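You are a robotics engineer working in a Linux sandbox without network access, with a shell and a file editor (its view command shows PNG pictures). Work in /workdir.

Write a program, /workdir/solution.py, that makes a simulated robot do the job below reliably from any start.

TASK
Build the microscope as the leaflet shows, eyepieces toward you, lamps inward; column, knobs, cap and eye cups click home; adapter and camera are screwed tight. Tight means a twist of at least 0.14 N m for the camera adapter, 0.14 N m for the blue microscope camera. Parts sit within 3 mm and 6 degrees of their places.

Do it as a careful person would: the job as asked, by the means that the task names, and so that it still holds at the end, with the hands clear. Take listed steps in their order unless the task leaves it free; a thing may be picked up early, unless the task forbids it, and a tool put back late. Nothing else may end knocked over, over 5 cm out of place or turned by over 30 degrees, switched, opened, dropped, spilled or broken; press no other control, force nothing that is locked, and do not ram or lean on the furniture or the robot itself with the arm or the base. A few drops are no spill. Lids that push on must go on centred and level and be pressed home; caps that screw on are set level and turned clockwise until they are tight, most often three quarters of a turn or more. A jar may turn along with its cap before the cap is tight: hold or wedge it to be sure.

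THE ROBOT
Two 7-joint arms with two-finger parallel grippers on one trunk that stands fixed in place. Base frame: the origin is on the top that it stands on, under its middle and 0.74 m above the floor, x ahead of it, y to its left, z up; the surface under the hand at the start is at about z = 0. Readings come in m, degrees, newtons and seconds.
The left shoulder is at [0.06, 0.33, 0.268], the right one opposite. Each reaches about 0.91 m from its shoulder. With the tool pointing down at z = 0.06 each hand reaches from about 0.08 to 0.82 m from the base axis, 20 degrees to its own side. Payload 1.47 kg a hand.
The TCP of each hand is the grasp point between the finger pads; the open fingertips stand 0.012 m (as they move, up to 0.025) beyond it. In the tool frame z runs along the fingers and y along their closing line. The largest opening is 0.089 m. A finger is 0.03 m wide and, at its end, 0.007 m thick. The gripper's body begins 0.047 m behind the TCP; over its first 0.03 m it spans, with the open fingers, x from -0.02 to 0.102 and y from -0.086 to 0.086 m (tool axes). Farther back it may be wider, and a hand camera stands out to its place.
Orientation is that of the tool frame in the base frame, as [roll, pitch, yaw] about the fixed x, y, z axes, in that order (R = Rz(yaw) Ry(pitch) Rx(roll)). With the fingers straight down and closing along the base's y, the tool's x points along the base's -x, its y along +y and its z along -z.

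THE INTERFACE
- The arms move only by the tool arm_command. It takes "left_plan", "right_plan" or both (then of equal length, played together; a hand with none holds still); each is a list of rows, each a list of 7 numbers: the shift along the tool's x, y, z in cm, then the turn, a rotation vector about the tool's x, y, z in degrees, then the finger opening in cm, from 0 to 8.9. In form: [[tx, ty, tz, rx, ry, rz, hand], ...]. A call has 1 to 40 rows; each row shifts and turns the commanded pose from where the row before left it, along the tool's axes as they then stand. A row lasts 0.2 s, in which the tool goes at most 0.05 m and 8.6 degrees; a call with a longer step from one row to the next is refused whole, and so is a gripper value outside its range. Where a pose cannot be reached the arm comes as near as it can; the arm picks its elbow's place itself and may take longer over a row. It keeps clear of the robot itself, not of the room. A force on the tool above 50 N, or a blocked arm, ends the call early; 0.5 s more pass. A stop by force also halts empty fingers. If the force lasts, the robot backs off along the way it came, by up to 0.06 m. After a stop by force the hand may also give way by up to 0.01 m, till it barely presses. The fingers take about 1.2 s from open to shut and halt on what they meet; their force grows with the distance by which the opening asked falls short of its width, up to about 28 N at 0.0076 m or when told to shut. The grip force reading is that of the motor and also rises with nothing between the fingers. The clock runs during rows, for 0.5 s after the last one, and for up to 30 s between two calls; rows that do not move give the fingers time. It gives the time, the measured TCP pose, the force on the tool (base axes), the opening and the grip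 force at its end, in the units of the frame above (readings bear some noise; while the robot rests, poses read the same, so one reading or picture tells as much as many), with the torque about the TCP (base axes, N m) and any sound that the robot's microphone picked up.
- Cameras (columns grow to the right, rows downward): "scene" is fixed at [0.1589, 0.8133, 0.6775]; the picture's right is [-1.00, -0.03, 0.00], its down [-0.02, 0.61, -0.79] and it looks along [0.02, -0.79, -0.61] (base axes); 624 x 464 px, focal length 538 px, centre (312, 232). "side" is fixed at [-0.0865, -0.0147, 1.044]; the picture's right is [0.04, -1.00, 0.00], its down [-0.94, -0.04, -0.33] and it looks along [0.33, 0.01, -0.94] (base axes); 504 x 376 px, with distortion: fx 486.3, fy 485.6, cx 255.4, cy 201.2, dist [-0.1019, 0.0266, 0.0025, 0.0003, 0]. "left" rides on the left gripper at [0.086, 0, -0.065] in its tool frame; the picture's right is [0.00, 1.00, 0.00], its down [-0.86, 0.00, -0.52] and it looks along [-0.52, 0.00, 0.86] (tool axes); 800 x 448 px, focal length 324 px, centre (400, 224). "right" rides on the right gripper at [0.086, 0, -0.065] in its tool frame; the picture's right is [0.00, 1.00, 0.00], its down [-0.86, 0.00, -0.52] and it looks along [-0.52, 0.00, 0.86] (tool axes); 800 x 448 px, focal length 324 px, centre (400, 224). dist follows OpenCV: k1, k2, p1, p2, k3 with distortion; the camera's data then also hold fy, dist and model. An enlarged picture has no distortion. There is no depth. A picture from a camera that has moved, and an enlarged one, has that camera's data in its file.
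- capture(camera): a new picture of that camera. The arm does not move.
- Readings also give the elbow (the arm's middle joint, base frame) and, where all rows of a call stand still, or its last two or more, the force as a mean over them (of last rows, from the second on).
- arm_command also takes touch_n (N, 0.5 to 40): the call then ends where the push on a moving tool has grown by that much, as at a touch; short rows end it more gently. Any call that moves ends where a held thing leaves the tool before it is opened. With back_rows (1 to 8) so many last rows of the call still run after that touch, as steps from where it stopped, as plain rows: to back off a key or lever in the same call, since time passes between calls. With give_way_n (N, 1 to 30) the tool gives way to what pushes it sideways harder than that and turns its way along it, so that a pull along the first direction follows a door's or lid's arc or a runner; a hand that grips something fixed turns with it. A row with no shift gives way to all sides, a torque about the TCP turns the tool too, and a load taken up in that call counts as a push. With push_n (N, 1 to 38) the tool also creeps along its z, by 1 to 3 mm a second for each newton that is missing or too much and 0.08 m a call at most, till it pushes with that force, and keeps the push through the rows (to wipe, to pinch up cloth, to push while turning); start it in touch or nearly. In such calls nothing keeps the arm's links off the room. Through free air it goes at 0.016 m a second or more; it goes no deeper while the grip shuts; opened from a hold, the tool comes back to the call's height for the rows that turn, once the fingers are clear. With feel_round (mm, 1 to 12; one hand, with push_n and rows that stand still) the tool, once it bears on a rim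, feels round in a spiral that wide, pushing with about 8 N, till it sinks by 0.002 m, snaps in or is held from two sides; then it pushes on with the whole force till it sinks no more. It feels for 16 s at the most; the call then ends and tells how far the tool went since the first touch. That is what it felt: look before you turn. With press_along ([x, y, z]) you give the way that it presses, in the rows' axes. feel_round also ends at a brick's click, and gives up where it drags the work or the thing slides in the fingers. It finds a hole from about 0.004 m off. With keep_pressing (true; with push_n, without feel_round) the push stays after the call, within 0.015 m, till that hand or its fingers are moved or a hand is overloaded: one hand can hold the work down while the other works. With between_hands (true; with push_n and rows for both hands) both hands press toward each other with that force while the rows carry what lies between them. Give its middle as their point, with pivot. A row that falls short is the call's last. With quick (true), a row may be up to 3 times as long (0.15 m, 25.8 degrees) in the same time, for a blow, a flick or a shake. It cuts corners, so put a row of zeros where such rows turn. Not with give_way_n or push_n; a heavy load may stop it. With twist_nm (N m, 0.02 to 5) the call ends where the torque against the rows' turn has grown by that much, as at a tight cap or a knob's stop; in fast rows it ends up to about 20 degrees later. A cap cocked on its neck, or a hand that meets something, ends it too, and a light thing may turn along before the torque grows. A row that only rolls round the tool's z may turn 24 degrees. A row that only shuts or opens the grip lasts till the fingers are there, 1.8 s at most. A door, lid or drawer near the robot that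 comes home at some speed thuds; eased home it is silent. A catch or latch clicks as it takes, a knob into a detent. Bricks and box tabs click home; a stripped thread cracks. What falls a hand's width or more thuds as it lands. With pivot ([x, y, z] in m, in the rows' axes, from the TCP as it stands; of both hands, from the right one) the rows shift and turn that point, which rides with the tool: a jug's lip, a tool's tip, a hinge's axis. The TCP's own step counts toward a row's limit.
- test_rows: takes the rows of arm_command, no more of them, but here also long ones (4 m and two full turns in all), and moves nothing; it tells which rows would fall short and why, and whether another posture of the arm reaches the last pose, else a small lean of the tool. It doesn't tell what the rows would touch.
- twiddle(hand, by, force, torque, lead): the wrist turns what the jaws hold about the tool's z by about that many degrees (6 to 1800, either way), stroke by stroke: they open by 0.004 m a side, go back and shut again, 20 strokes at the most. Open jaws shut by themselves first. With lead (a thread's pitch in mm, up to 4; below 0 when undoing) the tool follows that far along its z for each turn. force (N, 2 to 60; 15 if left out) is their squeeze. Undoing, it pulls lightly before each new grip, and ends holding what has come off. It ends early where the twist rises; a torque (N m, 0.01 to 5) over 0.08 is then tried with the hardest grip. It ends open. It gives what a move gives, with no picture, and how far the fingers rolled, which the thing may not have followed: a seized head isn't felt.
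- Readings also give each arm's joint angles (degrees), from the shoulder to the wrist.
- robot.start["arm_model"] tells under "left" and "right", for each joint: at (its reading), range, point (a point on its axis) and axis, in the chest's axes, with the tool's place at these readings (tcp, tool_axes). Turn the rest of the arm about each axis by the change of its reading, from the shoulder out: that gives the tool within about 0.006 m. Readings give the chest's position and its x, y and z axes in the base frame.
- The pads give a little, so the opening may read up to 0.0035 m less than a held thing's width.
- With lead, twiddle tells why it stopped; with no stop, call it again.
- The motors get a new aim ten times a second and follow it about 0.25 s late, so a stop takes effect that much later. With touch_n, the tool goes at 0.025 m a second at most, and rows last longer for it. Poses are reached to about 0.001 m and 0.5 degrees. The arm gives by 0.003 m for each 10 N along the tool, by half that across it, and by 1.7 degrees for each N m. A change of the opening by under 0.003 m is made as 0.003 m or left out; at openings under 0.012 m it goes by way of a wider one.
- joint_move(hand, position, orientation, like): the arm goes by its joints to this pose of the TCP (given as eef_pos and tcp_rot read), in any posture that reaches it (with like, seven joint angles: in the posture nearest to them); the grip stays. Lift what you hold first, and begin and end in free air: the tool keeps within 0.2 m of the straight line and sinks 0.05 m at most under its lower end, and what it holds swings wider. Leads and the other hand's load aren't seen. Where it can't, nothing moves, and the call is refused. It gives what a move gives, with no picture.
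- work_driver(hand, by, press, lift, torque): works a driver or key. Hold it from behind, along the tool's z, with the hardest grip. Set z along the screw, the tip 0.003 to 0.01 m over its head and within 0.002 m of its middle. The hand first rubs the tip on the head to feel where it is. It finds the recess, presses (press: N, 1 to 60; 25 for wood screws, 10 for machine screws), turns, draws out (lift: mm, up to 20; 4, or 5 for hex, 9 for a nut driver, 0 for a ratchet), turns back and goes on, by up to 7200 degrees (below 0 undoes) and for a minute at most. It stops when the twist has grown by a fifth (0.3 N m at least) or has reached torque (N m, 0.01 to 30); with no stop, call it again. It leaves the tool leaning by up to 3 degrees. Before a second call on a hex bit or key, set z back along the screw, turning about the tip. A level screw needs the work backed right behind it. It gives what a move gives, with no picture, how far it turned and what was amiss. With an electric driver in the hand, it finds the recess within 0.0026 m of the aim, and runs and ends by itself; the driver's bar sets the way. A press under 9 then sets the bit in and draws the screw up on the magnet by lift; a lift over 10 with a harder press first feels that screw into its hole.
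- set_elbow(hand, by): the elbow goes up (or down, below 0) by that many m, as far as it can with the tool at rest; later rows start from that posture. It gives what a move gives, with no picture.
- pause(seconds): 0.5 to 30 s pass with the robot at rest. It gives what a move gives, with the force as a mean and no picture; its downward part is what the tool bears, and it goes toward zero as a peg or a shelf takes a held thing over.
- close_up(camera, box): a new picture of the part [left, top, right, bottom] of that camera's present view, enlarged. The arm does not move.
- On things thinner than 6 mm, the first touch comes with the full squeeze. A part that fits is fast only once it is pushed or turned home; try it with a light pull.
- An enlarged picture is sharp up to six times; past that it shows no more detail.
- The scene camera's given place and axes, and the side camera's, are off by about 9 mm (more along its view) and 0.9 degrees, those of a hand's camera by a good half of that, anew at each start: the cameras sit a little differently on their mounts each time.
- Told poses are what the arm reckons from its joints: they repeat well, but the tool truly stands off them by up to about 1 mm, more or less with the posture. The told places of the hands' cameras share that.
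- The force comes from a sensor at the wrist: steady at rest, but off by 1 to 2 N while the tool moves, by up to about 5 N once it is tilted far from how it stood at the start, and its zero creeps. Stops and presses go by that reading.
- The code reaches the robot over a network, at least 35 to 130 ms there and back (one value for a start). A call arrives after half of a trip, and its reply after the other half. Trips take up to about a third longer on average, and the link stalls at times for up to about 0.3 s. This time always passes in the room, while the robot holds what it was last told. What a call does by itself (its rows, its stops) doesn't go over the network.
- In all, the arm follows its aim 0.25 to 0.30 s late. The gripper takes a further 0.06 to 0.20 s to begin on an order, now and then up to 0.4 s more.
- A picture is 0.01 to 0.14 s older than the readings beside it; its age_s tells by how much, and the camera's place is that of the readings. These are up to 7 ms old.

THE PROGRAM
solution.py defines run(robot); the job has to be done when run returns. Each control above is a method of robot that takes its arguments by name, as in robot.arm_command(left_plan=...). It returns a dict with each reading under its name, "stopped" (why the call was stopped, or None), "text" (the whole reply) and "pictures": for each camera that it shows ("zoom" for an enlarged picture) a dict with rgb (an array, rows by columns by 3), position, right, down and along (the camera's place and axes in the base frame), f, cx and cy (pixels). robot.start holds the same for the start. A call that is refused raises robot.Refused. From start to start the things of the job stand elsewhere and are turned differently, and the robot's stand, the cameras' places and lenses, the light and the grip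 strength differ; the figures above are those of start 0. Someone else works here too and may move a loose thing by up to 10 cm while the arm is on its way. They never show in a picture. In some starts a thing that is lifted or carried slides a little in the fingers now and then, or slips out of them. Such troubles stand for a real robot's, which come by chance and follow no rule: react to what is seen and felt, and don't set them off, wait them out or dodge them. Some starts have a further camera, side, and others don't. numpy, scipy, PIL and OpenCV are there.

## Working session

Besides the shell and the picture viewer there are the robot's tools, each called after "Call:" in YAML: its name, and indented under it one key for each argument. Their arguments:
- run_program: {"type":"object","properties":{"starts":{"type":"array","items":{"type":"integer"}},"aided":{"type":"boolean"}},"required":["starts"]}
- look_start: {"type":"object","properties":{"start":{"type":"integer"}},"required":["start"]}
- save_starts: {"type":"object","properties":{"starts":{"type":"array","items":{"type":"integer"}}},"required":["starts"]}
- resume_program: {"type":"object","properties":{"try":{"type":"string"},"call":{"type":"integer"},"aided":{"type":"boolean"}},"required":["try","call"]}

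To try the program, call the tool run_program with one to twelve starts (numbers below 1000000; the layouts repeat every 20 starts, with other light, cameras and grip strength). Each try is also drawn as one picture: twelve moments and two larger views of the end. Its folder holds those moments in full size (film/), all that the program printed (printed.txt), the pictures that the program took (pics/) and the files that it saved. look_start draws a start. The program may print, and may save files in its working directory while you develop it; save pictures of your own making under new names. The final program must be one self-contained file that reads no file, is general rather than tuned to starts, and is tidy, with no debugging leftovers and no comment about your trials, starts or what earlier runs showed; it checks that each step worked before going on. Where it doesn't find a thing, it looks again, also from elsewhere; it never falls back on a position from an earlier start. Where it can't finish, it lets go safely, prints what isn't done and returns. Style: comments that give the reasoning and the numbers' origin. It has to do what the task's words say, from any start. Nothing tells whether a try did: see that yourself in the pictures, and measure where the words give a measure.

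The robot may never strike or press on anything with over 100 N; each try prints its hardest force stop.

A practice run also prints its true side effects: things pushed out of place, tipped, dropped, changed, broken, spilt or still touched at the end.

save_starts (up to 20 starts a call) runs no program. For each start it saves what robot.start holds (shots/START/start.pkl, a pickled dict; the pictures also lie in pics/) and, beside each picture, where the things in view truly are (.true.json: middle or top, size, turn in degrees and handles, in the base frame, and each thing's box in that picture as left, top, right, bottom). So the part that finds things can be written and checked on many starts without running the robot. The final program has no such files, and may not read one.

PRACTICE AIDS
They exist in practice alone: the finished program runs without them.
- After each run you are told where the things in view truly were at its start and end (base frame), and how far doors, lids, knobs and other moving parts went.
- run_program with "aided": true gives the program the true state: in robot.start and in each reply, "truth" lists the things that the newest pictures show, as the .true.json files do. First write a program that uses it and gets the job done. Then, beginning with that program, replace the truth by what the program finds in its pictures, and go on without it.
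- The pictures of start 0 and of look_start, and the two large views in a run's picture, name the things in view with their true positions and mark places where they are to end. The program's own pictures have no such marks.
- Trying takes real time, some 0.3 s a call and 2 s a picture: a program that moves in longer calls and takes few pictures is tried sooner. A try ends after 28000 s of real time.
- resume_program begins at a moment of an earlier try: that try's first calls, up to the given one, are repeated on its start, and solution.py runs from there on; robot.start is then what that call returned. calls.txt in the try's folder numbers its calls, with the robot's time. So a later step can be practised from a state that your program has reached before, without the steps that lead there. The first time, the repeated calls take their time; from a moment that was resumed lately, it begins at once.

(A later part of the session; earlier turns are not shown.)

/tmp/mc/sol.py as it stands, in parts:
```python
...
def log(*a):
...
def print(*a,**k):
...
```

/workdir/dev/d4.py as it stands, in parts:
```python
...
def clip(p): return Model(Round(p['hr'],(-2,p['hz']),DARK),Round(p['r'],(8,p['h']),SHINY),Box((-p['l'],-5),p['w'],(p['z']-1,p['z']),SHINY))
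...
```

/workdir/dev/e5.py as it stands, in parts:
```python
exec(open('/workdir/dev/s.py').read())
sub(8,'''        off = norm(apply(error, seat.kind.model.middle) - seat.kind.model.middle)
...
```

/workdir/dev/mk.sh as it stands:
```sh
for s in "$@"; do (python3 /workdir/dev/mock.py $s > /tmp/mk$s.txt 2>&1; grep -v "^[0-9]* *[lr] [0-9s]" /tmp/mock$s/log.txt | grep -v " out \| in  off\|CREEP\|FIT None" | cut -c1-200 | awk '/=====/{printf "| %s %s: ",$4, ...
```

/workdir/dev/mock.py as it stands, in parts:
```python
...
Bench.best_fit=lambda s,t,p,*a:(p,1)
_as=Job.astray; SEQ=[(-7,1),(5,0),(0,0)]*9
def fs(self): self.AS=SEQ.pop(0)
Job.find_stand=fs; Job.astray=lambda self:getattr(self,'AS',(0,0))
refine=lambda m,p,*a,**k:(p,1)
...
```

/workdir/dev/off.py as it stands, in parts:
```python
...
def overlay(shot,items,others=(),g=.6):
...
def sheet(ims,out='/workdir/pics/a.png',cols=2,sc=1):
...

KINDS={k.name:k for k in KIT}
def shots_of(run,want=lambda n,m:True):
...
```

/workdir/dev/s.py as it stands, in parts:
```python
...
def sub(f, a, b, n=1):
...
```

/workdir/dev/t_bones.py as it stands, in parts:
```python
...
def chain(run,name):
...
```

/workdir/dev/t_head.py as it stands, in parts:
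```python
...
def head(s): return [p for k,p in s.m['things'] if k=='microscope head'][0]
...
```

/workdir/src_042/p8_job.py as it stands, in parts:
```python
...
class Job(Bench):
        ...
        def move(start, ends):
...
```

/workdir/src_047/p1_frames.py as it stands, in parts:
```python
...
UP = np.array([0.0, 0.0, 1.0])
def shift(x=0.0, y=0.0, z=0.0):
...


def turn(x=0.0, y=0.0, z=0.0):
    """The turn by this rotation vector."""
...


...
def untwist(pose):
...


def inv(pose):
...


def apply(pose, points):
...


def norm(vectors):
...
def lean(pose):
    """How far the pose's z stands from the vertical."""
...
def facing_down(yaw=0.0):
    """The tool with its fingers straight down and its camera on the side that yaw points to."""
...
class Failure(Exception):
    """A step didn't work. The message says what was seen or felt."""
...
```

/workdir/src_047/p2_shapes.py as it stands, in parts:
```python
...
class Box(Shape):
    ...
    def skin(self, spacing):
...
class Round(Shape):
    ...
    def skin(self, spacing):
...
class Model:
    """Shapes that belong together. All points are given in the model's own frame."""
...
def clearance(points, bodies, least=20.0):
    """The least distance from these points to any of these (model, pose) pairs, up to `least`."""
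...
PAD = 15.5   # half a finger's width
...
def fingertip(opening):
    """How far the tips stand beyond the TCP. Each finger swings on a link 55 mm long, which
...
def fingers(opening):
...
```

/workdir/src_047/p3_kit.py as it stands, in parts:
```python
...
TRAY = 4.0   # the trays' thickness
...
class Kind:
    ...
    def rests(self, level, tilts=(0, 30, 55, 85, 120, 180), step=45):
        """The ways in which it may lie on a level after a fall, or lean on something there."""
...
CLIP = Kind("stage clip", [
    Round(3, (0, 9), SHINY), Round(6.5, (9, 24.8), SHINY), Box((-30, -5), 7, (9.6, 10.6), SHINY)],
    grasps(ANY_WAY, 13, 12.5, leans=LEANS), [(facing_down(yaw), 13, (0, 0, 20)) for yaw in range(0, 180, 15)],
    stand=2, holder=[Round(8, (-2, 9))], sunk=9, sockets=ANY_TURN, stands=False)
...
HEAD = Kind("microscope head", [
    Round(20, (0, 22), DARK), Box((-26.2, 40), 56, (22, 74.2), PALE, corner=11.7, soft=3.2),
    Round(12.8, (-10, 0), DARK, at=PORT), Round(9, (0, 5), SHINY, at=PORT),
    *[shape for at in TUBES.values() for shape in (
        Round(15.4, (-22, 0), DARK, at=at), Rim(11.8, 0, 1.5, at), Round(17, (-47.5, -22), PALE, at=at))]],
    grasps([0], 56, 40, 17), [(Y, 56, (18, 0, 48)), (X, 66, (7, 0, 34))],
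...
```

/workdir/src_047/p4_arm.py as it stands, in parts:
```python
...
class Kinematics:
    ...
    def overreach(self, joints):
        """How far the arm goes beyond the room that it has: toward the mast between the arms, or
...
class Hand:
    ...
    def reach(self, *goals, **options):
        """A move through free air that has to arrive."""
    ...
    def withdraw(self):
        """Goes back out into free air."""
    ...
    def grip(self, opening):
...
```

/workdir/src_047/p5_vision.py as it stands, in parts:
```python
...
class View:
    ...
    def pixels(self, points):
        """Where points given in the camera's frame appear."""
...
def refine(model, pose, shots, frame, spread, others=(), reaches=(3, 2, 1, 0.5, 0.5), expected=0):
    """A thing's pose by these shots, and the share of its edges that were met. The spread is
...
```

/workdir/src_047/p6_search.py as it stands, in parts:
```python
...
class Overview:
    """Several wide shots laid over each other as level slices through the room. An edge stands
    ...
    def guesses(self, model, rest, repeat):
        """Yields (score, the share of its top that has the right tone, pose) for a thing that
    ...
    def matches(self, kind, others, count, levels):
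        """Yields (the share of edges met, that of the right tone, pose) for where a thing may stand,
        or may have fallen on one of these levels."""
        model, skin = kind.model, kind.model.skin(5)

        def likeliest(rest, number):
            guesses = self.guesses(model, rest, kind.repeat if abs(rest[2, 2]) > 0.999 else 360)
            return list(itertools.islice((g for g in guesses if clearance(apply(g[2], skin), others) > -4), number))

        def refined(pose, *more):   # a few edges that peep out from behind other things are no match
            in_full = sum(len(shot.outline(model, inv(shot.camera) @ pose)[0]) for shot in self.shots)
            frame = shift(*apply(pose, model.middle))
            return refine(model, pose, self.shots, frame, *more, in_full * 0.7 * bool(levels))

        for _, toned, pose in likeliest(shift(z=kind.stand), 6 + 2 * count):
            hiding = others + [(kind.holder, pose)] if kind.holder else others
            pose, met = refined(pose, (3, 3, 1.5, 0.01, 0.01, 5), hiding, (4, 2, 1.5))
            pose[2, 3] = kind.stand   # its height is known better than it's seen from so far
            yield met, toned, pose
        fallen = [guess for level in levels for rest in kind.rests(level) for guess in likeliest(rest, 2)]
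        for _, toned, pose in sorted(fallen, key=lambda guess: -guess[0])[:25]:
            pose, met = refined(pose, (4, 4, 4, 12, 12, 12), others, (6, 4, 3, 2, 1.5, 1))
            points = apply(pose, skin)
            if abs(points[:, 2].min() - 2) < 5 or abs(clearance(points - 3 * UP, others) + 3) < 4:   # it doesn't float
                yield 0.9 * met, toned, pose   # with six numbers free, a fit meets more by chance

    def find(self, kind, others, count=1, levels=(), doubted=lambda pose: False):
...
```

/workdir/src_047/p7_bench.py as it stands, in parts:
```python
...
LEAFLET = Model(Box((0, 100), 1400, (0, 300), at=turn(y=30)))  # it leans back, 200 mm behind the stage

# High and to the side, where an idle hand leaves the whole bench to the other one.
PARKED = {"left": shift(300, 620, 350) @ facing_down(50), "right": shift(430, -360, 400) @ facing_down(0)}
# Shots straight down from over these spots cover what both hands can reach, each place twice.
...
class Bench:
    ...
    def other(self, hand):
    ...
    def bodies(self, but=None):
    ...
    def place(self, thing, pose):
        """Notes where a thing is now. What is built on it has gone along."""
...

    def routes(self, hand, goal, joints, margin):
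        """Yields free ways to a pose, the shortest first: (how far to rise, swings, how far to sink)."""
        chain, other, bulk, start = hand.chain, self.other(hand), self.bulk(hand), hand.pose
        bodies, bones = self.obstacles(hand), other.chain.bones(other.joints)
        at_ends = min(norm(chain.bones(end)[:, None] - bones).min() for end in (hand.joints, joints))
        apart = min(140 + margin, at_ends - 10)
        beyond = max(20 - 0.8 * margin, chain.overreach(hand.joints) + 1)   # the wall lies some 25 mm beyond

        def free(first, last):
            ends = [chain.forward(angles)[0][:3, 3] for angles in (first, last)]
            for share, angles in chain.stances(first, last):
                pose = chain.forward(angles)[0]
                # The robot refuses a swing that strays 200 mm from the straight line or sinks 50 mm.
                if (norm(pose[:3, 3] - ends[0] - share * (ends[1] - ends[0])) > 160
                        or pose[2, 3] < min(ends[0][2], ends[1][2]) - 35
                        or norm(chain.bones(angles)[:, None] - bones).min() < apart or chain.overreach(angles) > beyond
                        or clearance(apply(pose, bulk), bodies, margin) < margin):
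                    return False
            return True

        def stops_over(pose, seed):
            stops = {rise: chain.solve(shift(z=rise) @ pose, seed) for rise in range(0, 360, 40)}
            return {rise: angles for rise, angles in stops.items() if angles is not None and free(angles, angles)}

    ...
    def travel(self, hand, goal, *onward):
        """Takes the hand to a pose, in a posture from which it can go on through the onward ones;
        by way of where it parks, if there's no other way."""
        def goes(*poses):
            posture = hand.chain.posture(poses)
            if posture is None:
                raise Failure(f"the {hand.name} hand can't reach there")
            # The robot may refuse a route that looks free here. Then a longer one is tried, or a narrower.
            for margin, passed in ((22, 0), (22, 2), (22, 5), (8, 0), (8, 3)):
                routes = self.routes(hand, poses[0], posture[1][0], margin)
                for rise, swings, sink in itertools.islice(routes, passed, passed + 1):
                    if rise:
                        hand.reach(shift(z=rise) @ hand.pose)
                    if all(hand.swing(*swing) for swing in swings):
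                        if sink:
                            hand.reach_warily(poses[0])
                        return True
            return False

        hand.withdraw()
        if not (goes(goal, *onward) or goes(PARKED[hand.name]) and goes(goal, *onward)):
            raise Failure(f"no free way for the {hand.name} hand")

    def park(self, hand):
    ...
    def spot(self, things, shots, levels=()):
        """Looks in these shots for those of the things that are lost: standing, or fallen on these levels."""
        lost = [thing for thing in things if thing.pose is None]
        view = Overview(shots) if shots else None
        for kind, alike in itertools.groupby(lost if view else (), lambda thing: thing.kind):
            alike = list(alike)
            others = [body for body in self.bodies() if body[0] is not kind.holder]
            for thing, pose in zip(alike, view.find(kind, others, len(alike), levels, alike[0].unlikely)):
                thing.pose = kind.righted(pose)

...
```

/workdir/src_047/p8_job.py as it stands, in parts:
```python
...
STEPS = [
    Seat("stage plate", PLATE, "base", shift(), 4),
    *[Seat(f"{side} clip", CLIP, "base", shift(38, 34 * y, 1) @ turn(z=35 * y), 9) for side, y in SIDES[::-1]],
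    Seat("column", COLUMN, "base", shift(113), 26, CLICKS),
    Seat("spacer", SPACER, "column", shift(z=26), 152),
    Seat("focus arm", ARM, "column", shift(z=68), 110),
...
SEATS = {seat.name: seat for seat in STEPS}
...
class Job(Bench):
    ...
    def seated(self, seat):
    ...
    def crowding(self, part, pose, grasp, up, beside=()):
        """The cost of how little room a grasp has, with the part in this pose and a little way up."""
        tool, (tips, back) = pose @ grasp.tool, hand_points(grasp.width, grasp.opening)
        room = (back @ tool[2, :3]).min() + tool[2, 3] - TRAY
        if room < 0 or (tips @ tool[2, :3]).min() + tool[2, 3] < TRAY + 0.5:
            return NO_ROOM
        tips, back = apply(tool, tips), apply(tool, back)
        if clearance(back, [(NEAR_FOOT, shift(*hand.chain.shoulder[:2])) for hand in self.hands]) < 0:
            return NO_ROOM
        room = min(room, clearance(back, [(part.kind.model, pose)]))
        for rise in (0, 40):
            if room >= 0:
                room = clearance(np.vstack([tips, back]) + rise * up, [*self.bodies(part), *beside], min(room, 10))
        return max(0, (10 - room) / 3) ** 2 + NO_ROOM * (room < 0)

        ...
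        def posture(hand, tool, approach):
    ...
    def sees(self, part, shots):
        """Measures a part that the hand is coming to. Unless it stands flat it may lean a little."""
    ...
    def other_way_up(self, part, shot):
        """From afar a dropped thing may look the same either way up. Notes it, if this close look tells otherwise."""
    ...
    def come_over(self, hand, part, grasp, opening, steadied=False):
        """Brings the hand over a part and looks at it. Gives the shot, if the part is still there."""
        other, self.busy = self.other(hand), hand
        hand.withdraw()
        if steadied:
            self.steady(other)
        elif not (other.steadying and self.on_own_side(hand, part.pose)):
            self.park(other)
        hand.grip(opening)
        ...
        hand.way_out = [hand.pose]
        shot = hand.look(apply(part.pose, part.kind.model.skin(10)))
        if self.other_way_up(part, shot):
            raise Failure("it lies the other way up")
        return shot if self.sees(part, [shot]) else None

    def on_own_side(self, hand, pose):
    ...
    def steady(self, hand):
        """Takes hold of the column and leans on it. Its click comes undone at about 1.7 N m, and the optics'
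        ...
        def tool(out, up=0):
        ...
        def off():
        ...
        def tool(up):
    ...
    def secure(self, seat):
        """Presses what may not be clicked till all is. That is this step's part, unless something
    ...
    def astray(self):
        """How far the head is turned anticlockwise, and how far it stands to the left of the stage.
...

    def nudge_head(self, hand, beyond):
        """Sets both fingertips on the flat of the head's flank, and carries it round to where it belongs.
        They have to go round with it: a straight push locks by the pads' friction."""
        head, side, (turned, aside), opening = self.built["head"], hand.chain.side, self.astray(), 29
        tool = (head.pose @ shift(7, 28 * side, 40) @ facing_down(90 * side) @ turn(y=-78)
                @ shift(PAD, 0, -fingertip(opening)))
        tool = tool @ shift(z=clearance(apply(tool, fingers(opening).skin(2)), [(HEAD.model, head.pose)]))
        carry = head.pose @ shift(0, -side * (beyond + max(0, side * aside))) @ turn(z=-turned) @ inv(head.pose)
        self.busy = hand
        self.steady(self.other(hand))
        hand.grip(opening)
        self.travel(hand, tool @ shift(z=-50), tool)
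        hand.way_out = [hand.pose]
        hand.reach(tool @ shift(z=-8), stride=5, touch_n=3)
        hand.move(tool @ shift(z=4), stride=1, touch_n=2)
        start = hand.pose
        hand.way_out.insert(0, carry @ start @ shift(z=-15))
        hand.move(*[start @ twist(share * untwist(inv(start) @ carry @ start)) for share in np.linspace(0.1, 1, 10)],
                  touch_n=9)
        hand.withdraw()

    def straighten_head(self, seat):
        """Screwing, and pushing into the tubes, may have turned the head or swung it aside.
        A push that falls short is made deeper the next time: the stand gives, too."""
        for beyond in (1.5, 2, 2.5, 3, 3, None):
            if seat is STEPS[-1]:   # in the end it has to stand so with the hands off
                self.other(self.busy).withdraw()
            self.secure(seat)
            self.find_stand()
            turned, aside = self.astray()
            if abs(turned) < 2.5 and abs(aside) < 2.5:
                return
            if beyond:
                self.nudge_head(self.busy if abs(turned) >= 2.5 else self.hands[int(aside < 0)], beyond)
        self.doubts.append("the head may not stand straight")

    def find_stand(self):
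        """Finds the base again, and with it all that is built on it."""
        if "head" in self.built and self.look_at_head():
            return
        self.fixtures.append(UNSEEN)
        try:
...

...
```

```bash
cd /workdir; cat > /tmp/e1.py <<'EOF'
exec(open('/workdir/dev/s.py').read())
s=open('/workdir/src/p8_job.py').read()
a=s.index("    def nudge_head(self"); b=s.index("    def find_stand(self")
s=s[:a]+'''    def nudge_head(self, hand, beyond):
        """Pushes with both fingertips on the flat of the head's flank, till that is so far beyond where it belongs.
        This turns the head square to them, and swings the focus arm over. The fingertip that touches first
        goes along with the flank's front end, since a straight push would lock by the pad's friction."""
        head, side, (turned, aside) = self.built["head"], hand.chain.side, self.astray()
        straight, opening = head.pose @ shift(0, -aside) @ turn(z=-turned), 29
        end = (straight @ shift(9, 28 * side, 40) @ facing_down(90 * side) @ turn(y=-78)
               @ shift(PAD, 0, -fingertip(opening)))
        end = end @ shift(z=clearance(apply(end, fingers(opening).skin(2)), [(HEAD.model, straight)]))
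        front = (28, 28 * side, 40)
        start = shift(*np.clip(apply(head.pose, front) - apply(straight, front), (-8, -20, 0), (8, 20, 0))) @ end
        self.busy = hand
        self.steady(self.other(hand))
        hand.grip(opening)
        self.travel(hand, start @ shift(z=-50), start)
        hand.way_out = [hand.pose]
        hand.reach(start @ shift(z=-8), stride=5, touch_n=3)
        hand.move(start, end @ shift(z=beyond), stride=1, touch_n=7)
        hand.withdraw()

    def straighten_head(self, seat):
        """Screwing, and pushing into the tubes, may have turned the head or swung it aside. The arm's play
        takes up the first 2 mm of a push to turn it, and a push that falls short is made deeper the next time."""
        pushed = []
        for pushes_left in range(8, -1, -1):
            if seat is STEPS[-1]:   # in the end it has to stand so with the hands off
                self.other(self.busy).withdraw()
            self.secure(seat)
            self.find_stand()
            turned, aside = self.astray()
            if abs(turned) > 3:
                hand, beyond = self.hands[int(turned < 0)], 2.5
            elif abs(aside) > 2.5:
                hand, beyond = self.hands[int(aside < 0)], 1
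            else:
                return
            if pushes_left:
                self.nudge_head(hand, beyond + min(pushed.count((hand, beyond)), 3))
                pushed.append((hand, beyond))
        self.doubts.append("the head may not stand straight")

'''+s[b:]
open('/workdir/src/p8_job.py','w').write(s)
sub(7,'''    def routes(self, hand, goal, joints, margin):
        """Yields free ways to a pose, the shortest first: (how far to rise, swings, how far to sink)."""''',
'''    def routes(self, hand, goal, joints, margin, beyond, climb):
        """Yields free ways to a pose, the shortest first: (how far to rise, swings, how far to sink).
        They keep a margin to all things, overreach by `beyond` at most, and rise or sink by `climb` at most."""''')
sub(7,'''        beyond = max(20 - 0.8 * margin, chain.overreach(hand.joints) + 1)   # the wall lies some 25 mm beyond
''','''        beyond = max(beyond, chain.overreach(hand.joints) + 1)
''')
sub(7,'''                        or pose[2, 3] < min(ends[0][2], ends[1][2]) - 35
''','''                        or not min(ends[0][2], ends[1][2]) - 35 < pose[2, 3] < CEILING
''')
sub(7,"for rise in range(0, 360, 40)}","for rise in range(0, climb + 1, 40)}")
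sub(7,"        def goes(*poses):","        def goes(limits, *poses):")
sub(7,"self.routes(hand, poses[0], posture[1][0], margin)","self.routes(hand, poses[0], posture[1][0], margin, *limits)")
sub(7,'''        if not (goes(goal, *onward) or goes(PARKED[hand.name]) and goes(goal, *onward)):
            raise Failure(f"no free way for the {hand.name} hand")
''','''        # The wall lies some 25 mm beyond the arm's room, and on a long straight way the elbow drifts toward it.
        for limits in ((3, 200), (12, 280)):
            if goes(limits, goal, *onward) or goes(limits, PARKED[hand.name]) and goes(limits, goal, *onward):
                return
        hand.reach(shift(-20, 0, 60) @ hand.pose, stride=5, touch_n=6)   # the next try starts from higher up
        raise Failure(f"no free way for the {hand.name} hand")
''')
sub(7,'''
# High and to the side''','''PRINTED = Model(Box((-22, 200), 1400, (-20, 300)))   # there a search would take the leaflet's drawings for parts
CEILING = 600   # what is higher up than this hasn't been looked at

# High and to the side''')
sub(7,'''            others = [body for body in self.bodies() if body[0] is not kind.holder]
            for thing, pose in zip(alike''','''            others = [(PRINTED if model is LEAFLET and levels else model, pose)
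                      for model, pose in self.bodies() if model is not kind.holder]
            for thing, pose in zip(alike''')
m=open('/workdir/dev/mock.py').read()
m=m.replace('''_as=Job.astray; SEQ=[(-7,1),(5,0),(0,0)]*9
def fs(self): self.AS=SEQ.pop(0)
Job.find_stand=fs; Job.astray=lambda self:getattr(self,'AS',(0,0))''','''SEQ=[(0,0),(-18-st,.7),(-5,.6),(4+st,0),(0,3),(0,-3),(0,0),(-12.5,.2),(6,0),(0,0)]+[(0,0)]*20
def fs(self):
    if 'head' in self.built: t,a=SEQ.pop(0); self.place(self.built['head'],shift(0,a)@self.seated(SEATS['head'])@turn(z=t)); log('HEADSET',t,a)
Job.find_stand=fs''')
open('/workdir/dev/mock.py','w').write(m)
EOF
python3 /tmp/e1.py; python3 dev/b.py; (time bash dev/mk.sh 0 3 8 > /tmp/mkall.txt 2>&1) 2>/tmp/mktime.txt &
cat dev/off.py; nproc
```

```text
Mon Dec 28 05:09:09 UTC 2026
"""offline: load saved shots"""
import pickle,time,json,glob,os,sys
for f in('p1_frames','p2_shapes','p3_kit','p4_arm','p5_vision','p6_search'): exec(open(f'/workdir/src/{f}.py').read())
np.set_printoptions(suppress=True,linewidth=200,precision=2)
CAL={'left':np.array([-0.592, -1.092, 8.14, 0.417, -0.067, 0.08]),'right':np.array([4.872, -4.027, 5.565, 0.172, -0.309, -0.26])}
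class FH:
    def __init__(s,n,w,m,z=1): s.zoom=z; s.name,s.width,s.mount,s.part,s.focal,s.half=n,w,m,None,324,np.array([400,224])
def load(f,hand=None,width=88.9):
    d=json.load(open(f+'.json')); d['rgb']=cv2.imread(f+'.png')[...,::-1]; n=d.get('hand',hand)
    s=Shot(d,FH(n,d.get('width',width),np.array(d['mount']) if 'mount' in d else MOUNT@twist(CAL[n]))); s.rgb=d['rgb']; s.name=os.path.basename(f); s.d=d; return s
def overlay(shot,items,others=(),g=.6):
    im=(255*(shot.rgb/255.)**g).astype('u1').copy()
    for k,(m,p) in enumerate(items):
        q=inv(shot.camera)@p; P,_=shot.outline(m,q,[*others,*[x for x in items if x[1] is not p and x[0].solids]])
        for u in shot.pixels(apply(q,P)): cv2.circle(im,tuple(np.round(u*16).astype(int)),18,[(255,40,0),(0,255,0),(255,0,255),(255,255,0)][k%4],-1,cv2.LINE_AA,4)
    cv2.putText(im,shot.name,(4,14),0,.5,(255,255,0)); return im
def sheet(ims,out='/workdir/pics/a.png',cols=2,sc=1):
    ims=[cv2.resize(i,None,fx=sc,fy=sc,interpolation=cv2.INTER_AREA) for i in ims]; H=max(i.shape[0] for i in ims); W=max(i.shape[1] for i in ims)
    ims=[np.pad(i,((0,H-i.shape[0]),(0,W-i.shape[1]),(0,0))) for i in ims]
    while len(ims)%cols: ims.append(ims[0]*0)
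    cv2.imwrite(out,np.vstack([np.hstack(ims[i:i+cols]) for i in range(0,len(ims),cols)])[...,::-1])

KINDS={k.name:k for k in KIT}
def shots_of(run,want=lambda n,m:True):
    M=pickle.load(open(f'/workdir/runs/{run}/meta.pkl','rb')); o=[]
    FS=sorted([f for f in glob.glob(f'/workdir/runs/{run}/pics/*.json') if '/000_' not in f and 'true' not in f and 'scene' not in f],key=lambda f:int(os.path.basename(f).split('_')[0]))[-len(M):]
    assert len(FS)==len(M),(len(FS),len(M))
    for (n,m),f in zip(M.items(),FS):
        if not want(n,m): continue
        f=f[:-5]; d=json.load(open(f+'.json')); d['rgb']=cv2.imread(f+'.png')[...,::-1]; h=FH(m['hand'],m['width'],m['mount'],m.get('zoom',1))
        if m['held']: h.part=type('T',(),dict(kind=KINDS[m['held'][0]])); h.hold=m['held'][1]
        s=Shot(d,h); s.white=s.brightest(); s.rgb=d['rgb']; s.name='%s %d %s'%(run[:3]+run[9:],n,m['step']); s.m=m; s.n=n; s.bodies=lambda but,m=m:[(KINDS[k].model,p) for k,p in m['things'] if not(k==but[0] and norm(p[:3,3]-but[1][:3,3])<15)]; o.append(s)
    return o
2
```

```bash
cd /workdir; cat src/p5_vision.py; cat > /tmp/t1.py <<'EOF'
exec(open('/workdir/dev/off.py').read())
S=shots_of('047_start19',lambda n,m:n in(82,84,86))
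for s in S: s.white=S[0].white
others=[(KINDS[k].model,p) for k,p in S[0].m['things']]
t=time.time(); V=Overview(S); kind=CLIP
res=[]
for rest in kind.rests(TRAY):
    g=list(itertools.islice((g for g in V.guesses(kind.model,rest,360) if clearance(apply(g[2],kind.model.skin(5)),others)>-4),6))
    for r,(sc,to,p) in enumerate(g):
        c=apply(p,kind.model.middle); res.append((sc,to,r,c,lean(p),p))
res.sort(key=lambda x:-x[0])
for i,(sc,to,r,c,l,p) in enumerate(res[:200]):
    near=norm(c[:2]-(233,459))<25
    if near or i<8: 
        pp,met=refine(kind.model,p,S,shift(*c),(4,4,4,12,12,12),others,(6,4,3,2,1.5,1))
        print(i,r,'%.2f %.2f'%(sc,to),c.round(),round(l),'NEAR' if near else '', '->',apply(pp,kind.model.middle).round(),round(lean(pp)),'%.2f'%met, 'low %.1f'%apply(pp,kind.model.skin(5))[:,2].min())
print(time.time()-t)
EOF
python3 /tmp/t1.py
```

```text
# ----------------------------------------------------------------------------------------
# Pictures. A thing is measured by laying its model's edges on those in the picture.
# ----------------------------------------------------------------------------------------


class View:
    """What a hand's camera has before it, with the tool at some pose."""

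    def __init__(self, hand, tool):
        self.hand, self.width, self.tool = hand, hand.width, tool
        self.in_front = [(fingers(self.width), tool)]
        if hand.part:
            self.in_front.append((hand.part.kind.model, tool @ hand.hold))
        self.told_focal, self.centre, self.size = hand.focal, hand.half, 2 * hand.half

    @property
    def focal(self):
        return self.told_focal * self.hand.zoom

    @property
    def camera(self):
        return self.tool @ self.hand.mount

    def pixels(self, points):
        """Where points given in the camera's frame appear."""
        return points[..., :2] / np.maximum(points[..., 2:], 1) * self.focal + self.centre

    def outline(self, model, pose, others=(), spacing=1.5):
        """The edge points of the model that should show, with their directions. The pose
        is in the camera's frame; others are (model, pose) pairs that may hide them."""
        points, ways = model.outline(inv(pose)[:3, 3], spacing)
        pixels = self.pixels(apply(pose, points))
        seen = ((pixels > 4) & (pixels < self.size - 5)).all(-1)
        in_front = [body for body in self.in_front if model.solids and body[0] is not model]
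        for other, place in [*others, *in_front]:
            back = inv(place) @ self.camera
            seen[seen] = ~other.hides(back[:3, 3], apply(back @ pose, points[seen]), -0.7)
        return points[seen], ways[seen]


class Shot(View):
    """A picture from a hand's camera, and how the hand stood when it was taken."""

    def __init__(self, picture, hand):
        super().__init__(hand, tool_behind(picture))
        self.told_focal = picture["f"]
        self.centre = np.array([picture["cx"], picture["cy"]]) - 0.5
        # In logarithms an edge is as strong in shadow as in light; the 20 quiets the grain in black.
        self.image = cv2.GaussianBlur(np.log(picture["rgb"].astype(np.float32) + 20), (0, 0), 0.8)
        self.size = np.array(self.image.shape[1::-1])
        self.white = None

    def brightest(self):
        """The table fills much of any wide picture, and so tells what white is in this light."""
        light = self.image.mean(2)
        low, high = np.percentile(light, (75, 95))
        return self.image[(light >= low) & (light <= high)].mean(0)

    def tones(self):
        """For each tone, the pixels that have it. The trays are blue and have no tone."""
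        red, green, blue = cv2.split(self.image - self.white)
        neutral = np.abs(blue - red) < 0.3
        return {DARK: neutral & (green < -0.7), PALE: neutral & (green > -0.8), SHINY: neutral,
                BLUE: blue - green > 0.36, GOLD: red - blue > 0.3}

    def clear(self):
        """The pixels that neither the fingers nor what they hold cover."""
        mask = np.ones(self.size[::-1], np.uint8)
        for model, pose in self.in_front:
            for shape in model.solids:
                pixels = self.pixels(apply(inv(self.camera) @ pose @ shape.at, shape.skin(8)))
                cv2.fillConvexPoly(mask, cv2.convexHull(np.round(pixels).astype(np.int32)), 0)
        return mask

    def normals(self, pose, points, ways):
        along = self.pixels(apply(pose, points + 0.1 * ways)) - self.pixels(apply(pose, points))
        return along[:, ::-1] * (-1, 1) / (norm(along)[:, None] + 1e-12)

    def edges_near(self, pixels, normals, reach):
        """Looks across each expected edge, up to reach pixels each way. Gives how far off the
        likeliest edge lies, and its strength, which is zero where there is none."""
        reach = max(2, int(reach))
        offsets = np.arange(-reach - 2, reach + 3)
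        profile = 0
        for slide in (-3, -1.5, 0, 1.5, 3):   # a mean along the edge, against the grain
            spots = (pixels + slide * normals[:, ::-1] * (1, -1))[:, None] + offsets[:, None] * normals[:, None]
            profile += cv2.remap(self.image, spots.astype(np.float32), None, cv2.INTER_LINEAR,
                                 borderMode=cv2.BORDER_REPLICATE) / 5
        slope = norm(profile[:, 2:] - profile[:, :-2])
        before, here, after, offsets = slope[:, :-2], slope[:, 1:-1], slope[:, 2:], offsets[2:-2]
        peaks = (here >= before) & (here >= after) & (here > 0.07)   # grain stays under 0.07
        merit = peaks * np.minimum(here, 0.5) * np.exp(-(offsets / reach) ** 2)
        best = np.arange(len(pixels)), merit.argmax(1)
        fine = 0.5 * (before - after)[best] / np.minimum((before - 2 * here + after)[best], -1e-6)
        return offsets[best[1]] + np.clip(fine, -0.5, 0.5), peaks[best] * np.minimum(here[best] / 0.4, 1)


def fit(views, spread, reaches, expected=0):
    """Finds the numbers that lay models' edges on those of pictures.

    Each view is (shot, model, place, others); place(numbers) is the model's pose in the
    camera's frame. The numbers are expected within spread of zero, and the edges within each
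    of the reaches (mm) in turn. Gives the numbers and the share of the edge points that were met.
    Where many fewer show than were expected, the rest count as missed: hiding them is no fit."""
    spread = np.array(spread, float)
    numbers, met = np.zeros(len(spread)), []
    for reach in reaches:
        matches, met = [], []
        for shot, model, place, others in views:
            pose = place(numbers)
            points, ways = shot.outline(model, pose, others)
            if len(points) > 5:
                seen = apply(pose, points)
                scale = shot.focal / np.median(seen[:, 2])   # pixels to a mm
                pixels, normals = shot.pixels(seen), shot.normals(pose, points, ways)
                offsets, strength = shot.edges_near(pixels, normals, reach * scale)
                matches.append((shot, place, points, pixels + offsets[:, None] * normals, normals / scale, strength))
                met.append((strength > 0) & (np.abs(offsets) < max(0.4 * scale, 1)))
        if not matches:
            return numbers, 0.0

        def misses(guess):
            return np.concatenate([((shot.pixels(apply(place(guess), points)) - found) * normals).sum(1)
                                   for shot, place, points, found, normals, _ in matches])

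        # Points on one edge err alike, so a view counts as some 20 readings, each good to 0.15 mm.
        trust = np.concatenate([match[-1] * min(1, 20 / (match[-1].sum() + 1)) for match in matches]) / 0.15 ** 2
        miss = misses(numbers)
        rates = np.array([misses(numbers + 0.01 * unit) - miss for unit in np.eye(len(spread))]).T / 0.01
        step = np.zeros(len(spread))
        for _ in range(12):
            weighted = rates.T * trust / (1 + ((miss + rates @ step) / (reach / 4)) ** 2)
            step = -np.linalg.solve(weighted @ rates + np.diag(spread ** -2), weighted @ miss + numbers / spread ** 2)
        numbers = numbers + step
    met = np.concatenate(met)
    return numbers, met.sum() / max(len(met), 0.85 * expected)


def refine(model, pose, shots, frame, spread, others=(), reaches=(3, 2, 1, 0.5, 0.5), expected=0):
    """A thing's pose by these shots, and the share of its edges that were met. The spread is
    six numbers: how far it may be shifted along the frame's axes, and turned about them."""
    def moved(numbers):
        return frame @ twist(numbers) @ inv(frame) @ pose

    views = [(shot, model, lambda numbers, back=inv(shot.camera): back @ moved(numbers), others) for shot in shots]
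    numbers, met = fit(views, spread, reaches, expected)
    return moved(numbers), met
0 0 0.38 0.88 [106. 370.  22.] 30  -> [107. 369.  19.] 31 0.31 low 0.6
1 0 0.37 0.88 [125. 331.  16.] 30  -> [119. 331.   1.] 14 0.45 low -9.0
2 1 0.36 0.88 [130. 331.  22.] 30  -> [128. 329.  28.] 38 0.35 low 9.3
3 2 0.35 0.89 [131. 338.  22.] 30  -> [138. 348.  54.] 17 0.33 low 39.0
4 3 0.35 0.88 [124. 361.  22.] 30  -> [125. 360.  30.] 16 0.27 low 13.9
5 0 0.35 0.91 [250. 464.  11.] 85 NEAR -> [249. 468.   0.] 97 0.42 low -7.9
6 4 0.34 0.87 [130. 320.  22.] 30  -> [137. 325.  52.] 9 0.36 low 37.8
7 5 0.34 0.87 [128. 313.  22.] 30  -> [122. 311.   6.] 32 0.25 low -12.2
11 0 0.34 0.91 [233. 448.  22.] 85 NEAR -> [235. 449.  13.] 90 0.60 low -5.3
15 0 0.33 0.91 [221. 463.  11.] 85 NEAR -> [220. 468.  -1.] 93 0.44 low -8.2
23 3 0.32 0.91 [248. 467.  11.] 85 NEAR -> [246. 474.   1.] 76 0.36 low -8.3
40 3 0.31 0.91 [230. 443.  11.] 85 NEAR -> [230. 444.  -0.] 105 0.30 low -11.2
46 4 0.31 0.91 [221. 464.  11.] 85 NEAR -> [222. 466.   6.] 82 0.27 low -0.5
49 5 0.31 0.91 [238. 451.  11.] 85 NEAR -> [238. 455.   7.] 88 0.32 low -4.2
68 4 0.29 0.91 [245. 467.  20.] 85 NEAR -> [246. 474.   1.] 73 0.36 low -7.8
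75 0 0.28 0.91 [229. 449.  14.] 55 NEAR -> [229. 450.  18.] 47 0.34 low 9.5
78 0 0.28 0.91 [250. 449.  14.] 55 NEAR -> [246. 453.   2.] 62 0.40 low -11.5
81 0 0.27 0.91 [229. 451.  16.] 30 NEAR -> [228. 452.  11.] 90 0.22 low 4.4
85 1 0.27 0.91 [245. 460.  22.] 85 NEAR -> [244. 464.  12.] 90 0.24 low -5.8
88 3 0.27 0.91 [232. 439.  19.] 120 NEAR -> [233. 439.  11.] 134 0.29 low -1.3
97 0 0.26 0.90 [236. 452.  16.] 30 NEAR -> [236. 454.   6.] 34 0.47 low -4.1
100 1 0.26 0.91 [239. 439.  26.] 120 NEAR -> [240. 439.  19.] 125 0.32 low -3.0
102 2 0.26 0.91 [241. 446.  26.] 120 NEAR -> [239. 446.  22.] 117 0.37 low -0.0
109 3 0.25 0.91 [236. 449.  16.] 30 NEAR -> [235. 448.  15.] 22 0.27 low 4.2
118 4 0.25 0.91 [232. 460.  22.] 85 NEAR -> [231. 456.  26.] 82 0.40 low 7.3
147 2 0.23 0.88 [238. 439.  22.] 85 NEAR -> [236. 439.  13.] 85 0.37 low -5.5
149 1 0.23 0.91 [250. 470.  14.] 55 NEAR -> [248. 475.   1.] 70 0.33 low -7.4
155 2 0.22 0.91 [236. 452.  14.] 55 NEAR -> [237. 454.   8.] 87 0.29 low -0.9
157 0 0.22 0.87 [253. 449.  16.] 120 NEAR -> [247. 454.   3.] 96 0.31 low -4.1
164 4 0.22 0.91 [221. 466.  14.] 55 NEAR -> [223. 467.   2.] 73 0.32 low -7.4
174 2 0.21 0.91 [244. 448.  16.] 120 NEAR -> [245. 452.   5.] 122 0.34 low -8.6
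180 0 0.21 0.91 [229. 449.  16.] 120 NEAR -> [229. 452.  10.] 84 0.24 low 2.3
188 2 0.20 0.91 [229. 446.  16.] 120 NEAR -> [229. 447.  12.] 135 0.28 low -1.2
199 1 0.17 0.91 [214. 463.  16.] 120 NEAR -> [213. 468.   1.] 99 0.42 low -7.6
26.36644959449768
```

```bash
cd /workdir; cat > /tmp/t2.py <<'EOF'
exec(open('/workdir/dev/off.py').read())
S=shots_of('047_start19',lambda n,m:n in(82,84,86))
others=[(KINDS[k].model,p) for k,p in S[0].m['things']]
kind=CLIP; res=[]
for spin,yaw in((270,0),):
  for dx in(-4,0,4):
    for dy in(-4,0,4):
      for ro in (-10,0,10):
        p=shift(223+dx,447+dy,6.5)@turn(z=yaw)@turn(y=90)@turn(z=spin+ro)
        pp,met=refine(kind.model,p,S,shift(*apply(p,kind.model.middle)),(4,4,4,12,12,12),others,(6,4,3,2,1.5,1))
        res.append((met,pp))
res.sort(key=lambda x:-x[0])
for met,pp in res[:6]: print('%.2f'%met,pp[:3,3].round(1),apply(pp,kind.model.middle).round(),round(lean(pp)),pp[:3,0].round(2),pp[:3,2].round(2))
ims=[]
for s in S:
    im=overlay(s,[(kind.model,res[0][1])]); u=s.pixels(apply(inv(s.camera)@res[0][1],kind.model.middle)).astype(int)
    ims+=[cv2.resize(x[u[1]-50:u[1]+50,u[0]-50:u[0]+50],None,fx=4,fy=4,interpolation=cv2.INTER_CUBIC) for x in(s.rgb,im)]
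sheet(ims,cols=4)
EOF
python3 /tmp/t2.py; cat /tmp/mktime.txt /tmp/mkall.txt
```

```text
0.64 [222.2 447.3   3.2] [234. 459.   7.] 92 [ 0.08 -0.92 -0.38] [ 1.    0.09 -0.03]
0.64 [222.2 447.3   3.2] [234. 459.   8.] 92 [ 0.07 -0.91 -0.4 ] [ 1.    0.09 -0.03]
0.64 [222.2 447.3   3.1] [234. 459.   7.] 92 [ 0.07 -0.91 -0.4 ] [ 1.    0.09 -0.03]
0.62 [222.3 447.    3.6] [234. 458.  -2.] 91 [ 0.09 -0.86  0.51] [ 1.    0.09 -0.01]
0.62 [222.2 447.3   3.4] [234. 460.   7.] 92 [ 0.08 -0.94 -0.32] [ 1.    0.09 -0.03]
0.62 [222.2 447.3   3.2] [234. 459.   7.] 92 [ 0.07 -0.92 -0.39] [ 1.    0.09 -0.03]
```

View /workdir/pics/a.png

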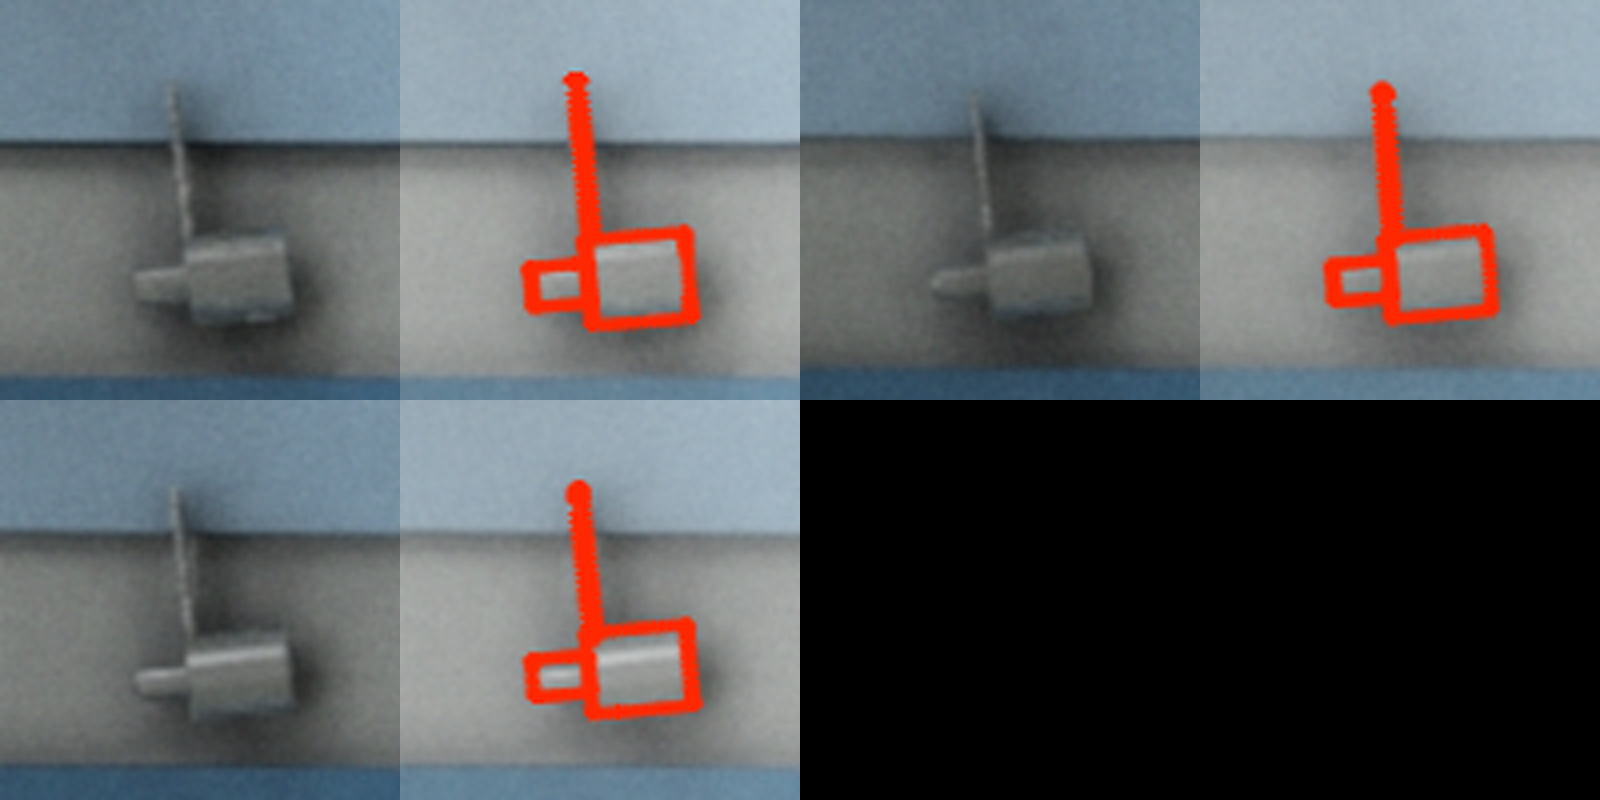

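```bash
cd /workdir; cat > /tmp/e2.py <<'EOF'
exec(open('/workdir/dev/s.py').read())
sub(6,'''            if abs(points[:, 2].min() - 2) < 5 or abs(clearance(points - 3 * UP, others) + 3) < 4:   # it doesn't float
                yield 0.9 * met, toned, pose   # with six numbers free, a fit meets more by chance
''','''            low = points[:, 2].min()   # from so far its height is good to some 5 mm
            if abs(low) < 7 or abs(clearance(points - 3 * UP, others) + 3) < 4:   # it doesn't float
                yield 0.9 * met, toned, shift(z=max(0, -low)) @ pose   # with six numbers free, chance meets more
''')
sub(8,'''        room = (back @ tool[2, :3]).min() + tool[2, 3] - TRAY
        if room < 0 or (tips @ tool[2, :3]).min() + tool[2, 3] < TRAY + 0.5:
''','''        floor = np.clip((part.kind.model.skin(5) @ pose[2, :3]).min() + pose[2, 3], 0, TRAY)   # it may lie beside a tray
        room = (back @ tool[2, :3]).min() + tool[2, 3] - TRAY
        if room < 0 or (tips @ tool[2, :3]).min() + tool[2, 3] < floor + 0.5:
''')
sub(8,'''        if self.other_way_up(part, shot):
            raise Failure("it lies the other way up")
        return shot if self.sees(part, [shot]) else None
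''','''        seemed = part.pose
        if not (self.other_way_up(part, shot) or self.sees(part, [shot])):
            return None
        if lean(inv(seemed) @ part.pose) > 10 or part.fallen and norm(untwist(inv(seemed) @ part.pose)[3:]) > 10:
            raise Failure("it lies otherwise than it seemed")   # so the grasp has to be chosen anew
        return shot
''')
EOF
python3 /tmp/e2.py; grep -n "def skin" -B2 -A8 src/p2_shapes.py | tail -24; sleep 100; cat /tmp/mktime.txt /tmp/mkall.txt; tail -n2 /tmp/mock{0,3,8}/log.txt | cut -c1-150
```

```text
--
98-        return np.vstack(lines)
99-
100:    def skin(self, spacing):
101-        rings = [(self.radius(z), z) for z in np.linspace(*self.z, int(np.ptp(self.z) / spacing) + 2)]
102-        rings += [(r, z) for edge, z in zip(self.radii, self.z)
103-                  for r in np.arange(self.bore + spacing / 2, edge, spacing)]
104-        return np.vstack([circle(r, z, spacing)[:, :3] for r, z in rings])
105-
106-    def crosses(self, eye, rays, inset):
107-        rays = np.where(np.abs(rays) < 1e-9, 1e-9, rays)
108-        a, b = (self.z[0] + inset - eye[2]) / rays[:, 2], (self.z[1] - inset - eye[2]) / rays[:, 2]
--
158-            self.radius = norm(skin - self.middle).max()
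159-
160:    def skin(self, spacing):
161-        """Points all over it, and one inside each of its shapes."""
162-        return np.vstack([apply(shape.at, [*shape.skin(spacing), shape.middle]) for shape in self.solids])
163-
164-    def hides(self, eye, points, inset=0.25):
165-        """Which points it hides. The inset keeps its own edges in view; below zero it widens."""
166-        hidden = np.zeros(len(points), bool)
167-        for shape in self.solids:
168-            hidden |= shape.crosses(apply(shape.back, eye), (points - eye) @ shape.at[:3, :3], inset)

real	3m3.569s
user	5m34.910s
sys	0m0.335s
done ['snap', 'snap', 'snap', 'snap', 'snap', 'snap'] []
1241.799999999999 497
| stage plate: left L22/22 y-30>-30 1.6s | right clip: left L24/24 y30>-5 4.5s | left clip: left L24/24 y-0>35 1.7s | column real: left L0/0 y0>0 0.2s | spacer real: left L29/29 y-90>-90 0.4s | focus arm: left L0/0 y180>180 0.1s | left knob: left L0/1 y-90>90 0.2s | right knob: left L0/1 y90>-90 0.1s | column cap: left L0/0 y97>90 0.1s | left lamp: right L0/0 y90>90 0.2s | right lamp: right L0/0 y90>-90 0.1s | objective real: right L0/1 y60>150 0.6s | head real: right L0/1 y0>0 0.2s 301 HEADSET 0 0
| camera adapter: right L0/1 y180>-150 1.7s | camera real: right L0/1 y90>180 0.6s 338 HEADSET -18 0.7
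346 HEADSET -5 0.6
352 HEADSET 4 0
364 HEADSET 0 3
370 HEADSET 0 -3
382 HEADSET 0 0
| left eyepiece: right L24/19 y30>-27 8.2s | right eyepiece: right L24/12 y30>-0 2.6s | left eye: right L24/19 y-0>-27 6.7s | right eye: right L24/12 y-0>-0 3.6s 469 HEADSET -12.5 0.2
483 HEADSET 6 0
495 HEADSET 0 0
497 PRINT done ['snap', 'snap', 'snap', 'snap', 'snap', 'snap'] []
497 PRINT 1241.799999999999 497

done ['snap', 'snap', 'snap', 'snap', 'snap', 'snap'] []
1254.9999999999989 501
| stage plate: left L22/22 y-150>-150 2.1s | right clip: left L24/24 y30>-5 6.6s | left clip: left L24/24 y-0>35 1.4s | column real: left L0/0 y0>0 0.2s | spacer real: left L29/29 y-103>-90 0.4s | focus arm: left L0/0 y180>180 0.2s | left knob: left L0/1 y-90>90 0.2s | right knob: left L0/1 y90>-90 0.1s | column cap: left L0/0 y79>90 0.5s | left lamp: right L0/0 y90>90 0.2s | right lamp: right L0/0 y90>-90 0.1s | objective real: right L0/1 y90>150 0.6s | head real: right L0/1 y0>0 0.1s 303 HEADSET 0 0
| camera adapter: right L0/1 y180>-150 1.7s | camera real: right L0/1 y107>180 0.7s 340 HEADSET -21 0.7
348 HEADSET -5 0.6
354 HEADSET 7 0
366 HEADSET 0 3
372 HEADSET 0 -3
384 HEADSET 0 0
| left eyepiece: right L24/19 y30>-27 7.5s | right eyepiece: right L24/12 y30>-0 3.0s | left eye: right L24/19 y-0>-27 7.0s | right eye: right L24/12 y-0>-0 1.5s 473 HEADSET -12.5 0.2
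487 HEADSET 6 0
499 HEADSET 0 0
501 PRINT done ['snap', 'snap', 'snap', 'snap', 'snap', 'snap'] []
501 PRINT 1254.9999999999989 501

done ['snap', 'snap', 'snap', 'snap', 'snap', 'snap'] []
1256.1999999999991 500
| stage plate: left L12/12 y-30>-30 3.7s | right clip: left L24/24 y30>-5 6.0s | left clip: left L24/24 y-0>35 1.5s | column real: left L0/0 y0>0 0.1s | spacer real: left L30/30 y5>180 0.9s | focus arm: left L0/0 y180>180 0.1s | left knob: left L0/1 y-90>90 0.2s | right knob: left L0/1 y90>-90 0.1s | column cap: left L0/0 y-68>-90 0.5s | left lamp: right L0/0 y90>90 0.2s | right lamp: right L0/0 y90>-90 0.1s | objective real: right L0/1 y90>150 0.5s | head real: right L0/1 y0>0 0.2s 303 HEADSET 0 0
| camera adapter: right L0/1 y180>-150 2.0s | camera real: right L0/1 y-93>180 0.5s 341 HEADSET -26 0.7
349 HEADSET -5 0.6
355 HEADSET 12 0
367 HEADSET 0 3
373 HEADSET 0 -3
385 HEADSET 0 0
| left eyepiece: right L24/19 y30>-27 7.3s | right eyepiece: right L24/12 y30>-0 2.9s | left eye: right L16/31 y-0>-56 5.4s | right eye: right L24/12 y-0>-0 2.6s 472 HEADSET -12.5 0.2
486 HEADSET 6 0
498 HEADSET 0 0
500 PRINT done ['snap', 'snap', 'snap', 'snap', 'snap', 'snap'] []
500 PRINT 1256.1999999999991 500

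==> /tmp/mock0/log.txt <==
497 PRINT done ['snap', 'snap', 'snap', 'snap', 'snap', 'snap'] []
497 PRINT 1241.799999999999 497

==> /tmp/mock3/log.txt <==
501 PRINT done ['snap', 'snap', 'snap', 'snap', 'snap', 'snap'] []
501 PRINT 1254.9999999999989 501

==> /tmp/mock8/log.txt <==
500 PRINT done ['snap', 'snap', 'snap', 'snap', 'snap', 'snap'] []
500 PRINT 1256.1999999999991 500
```

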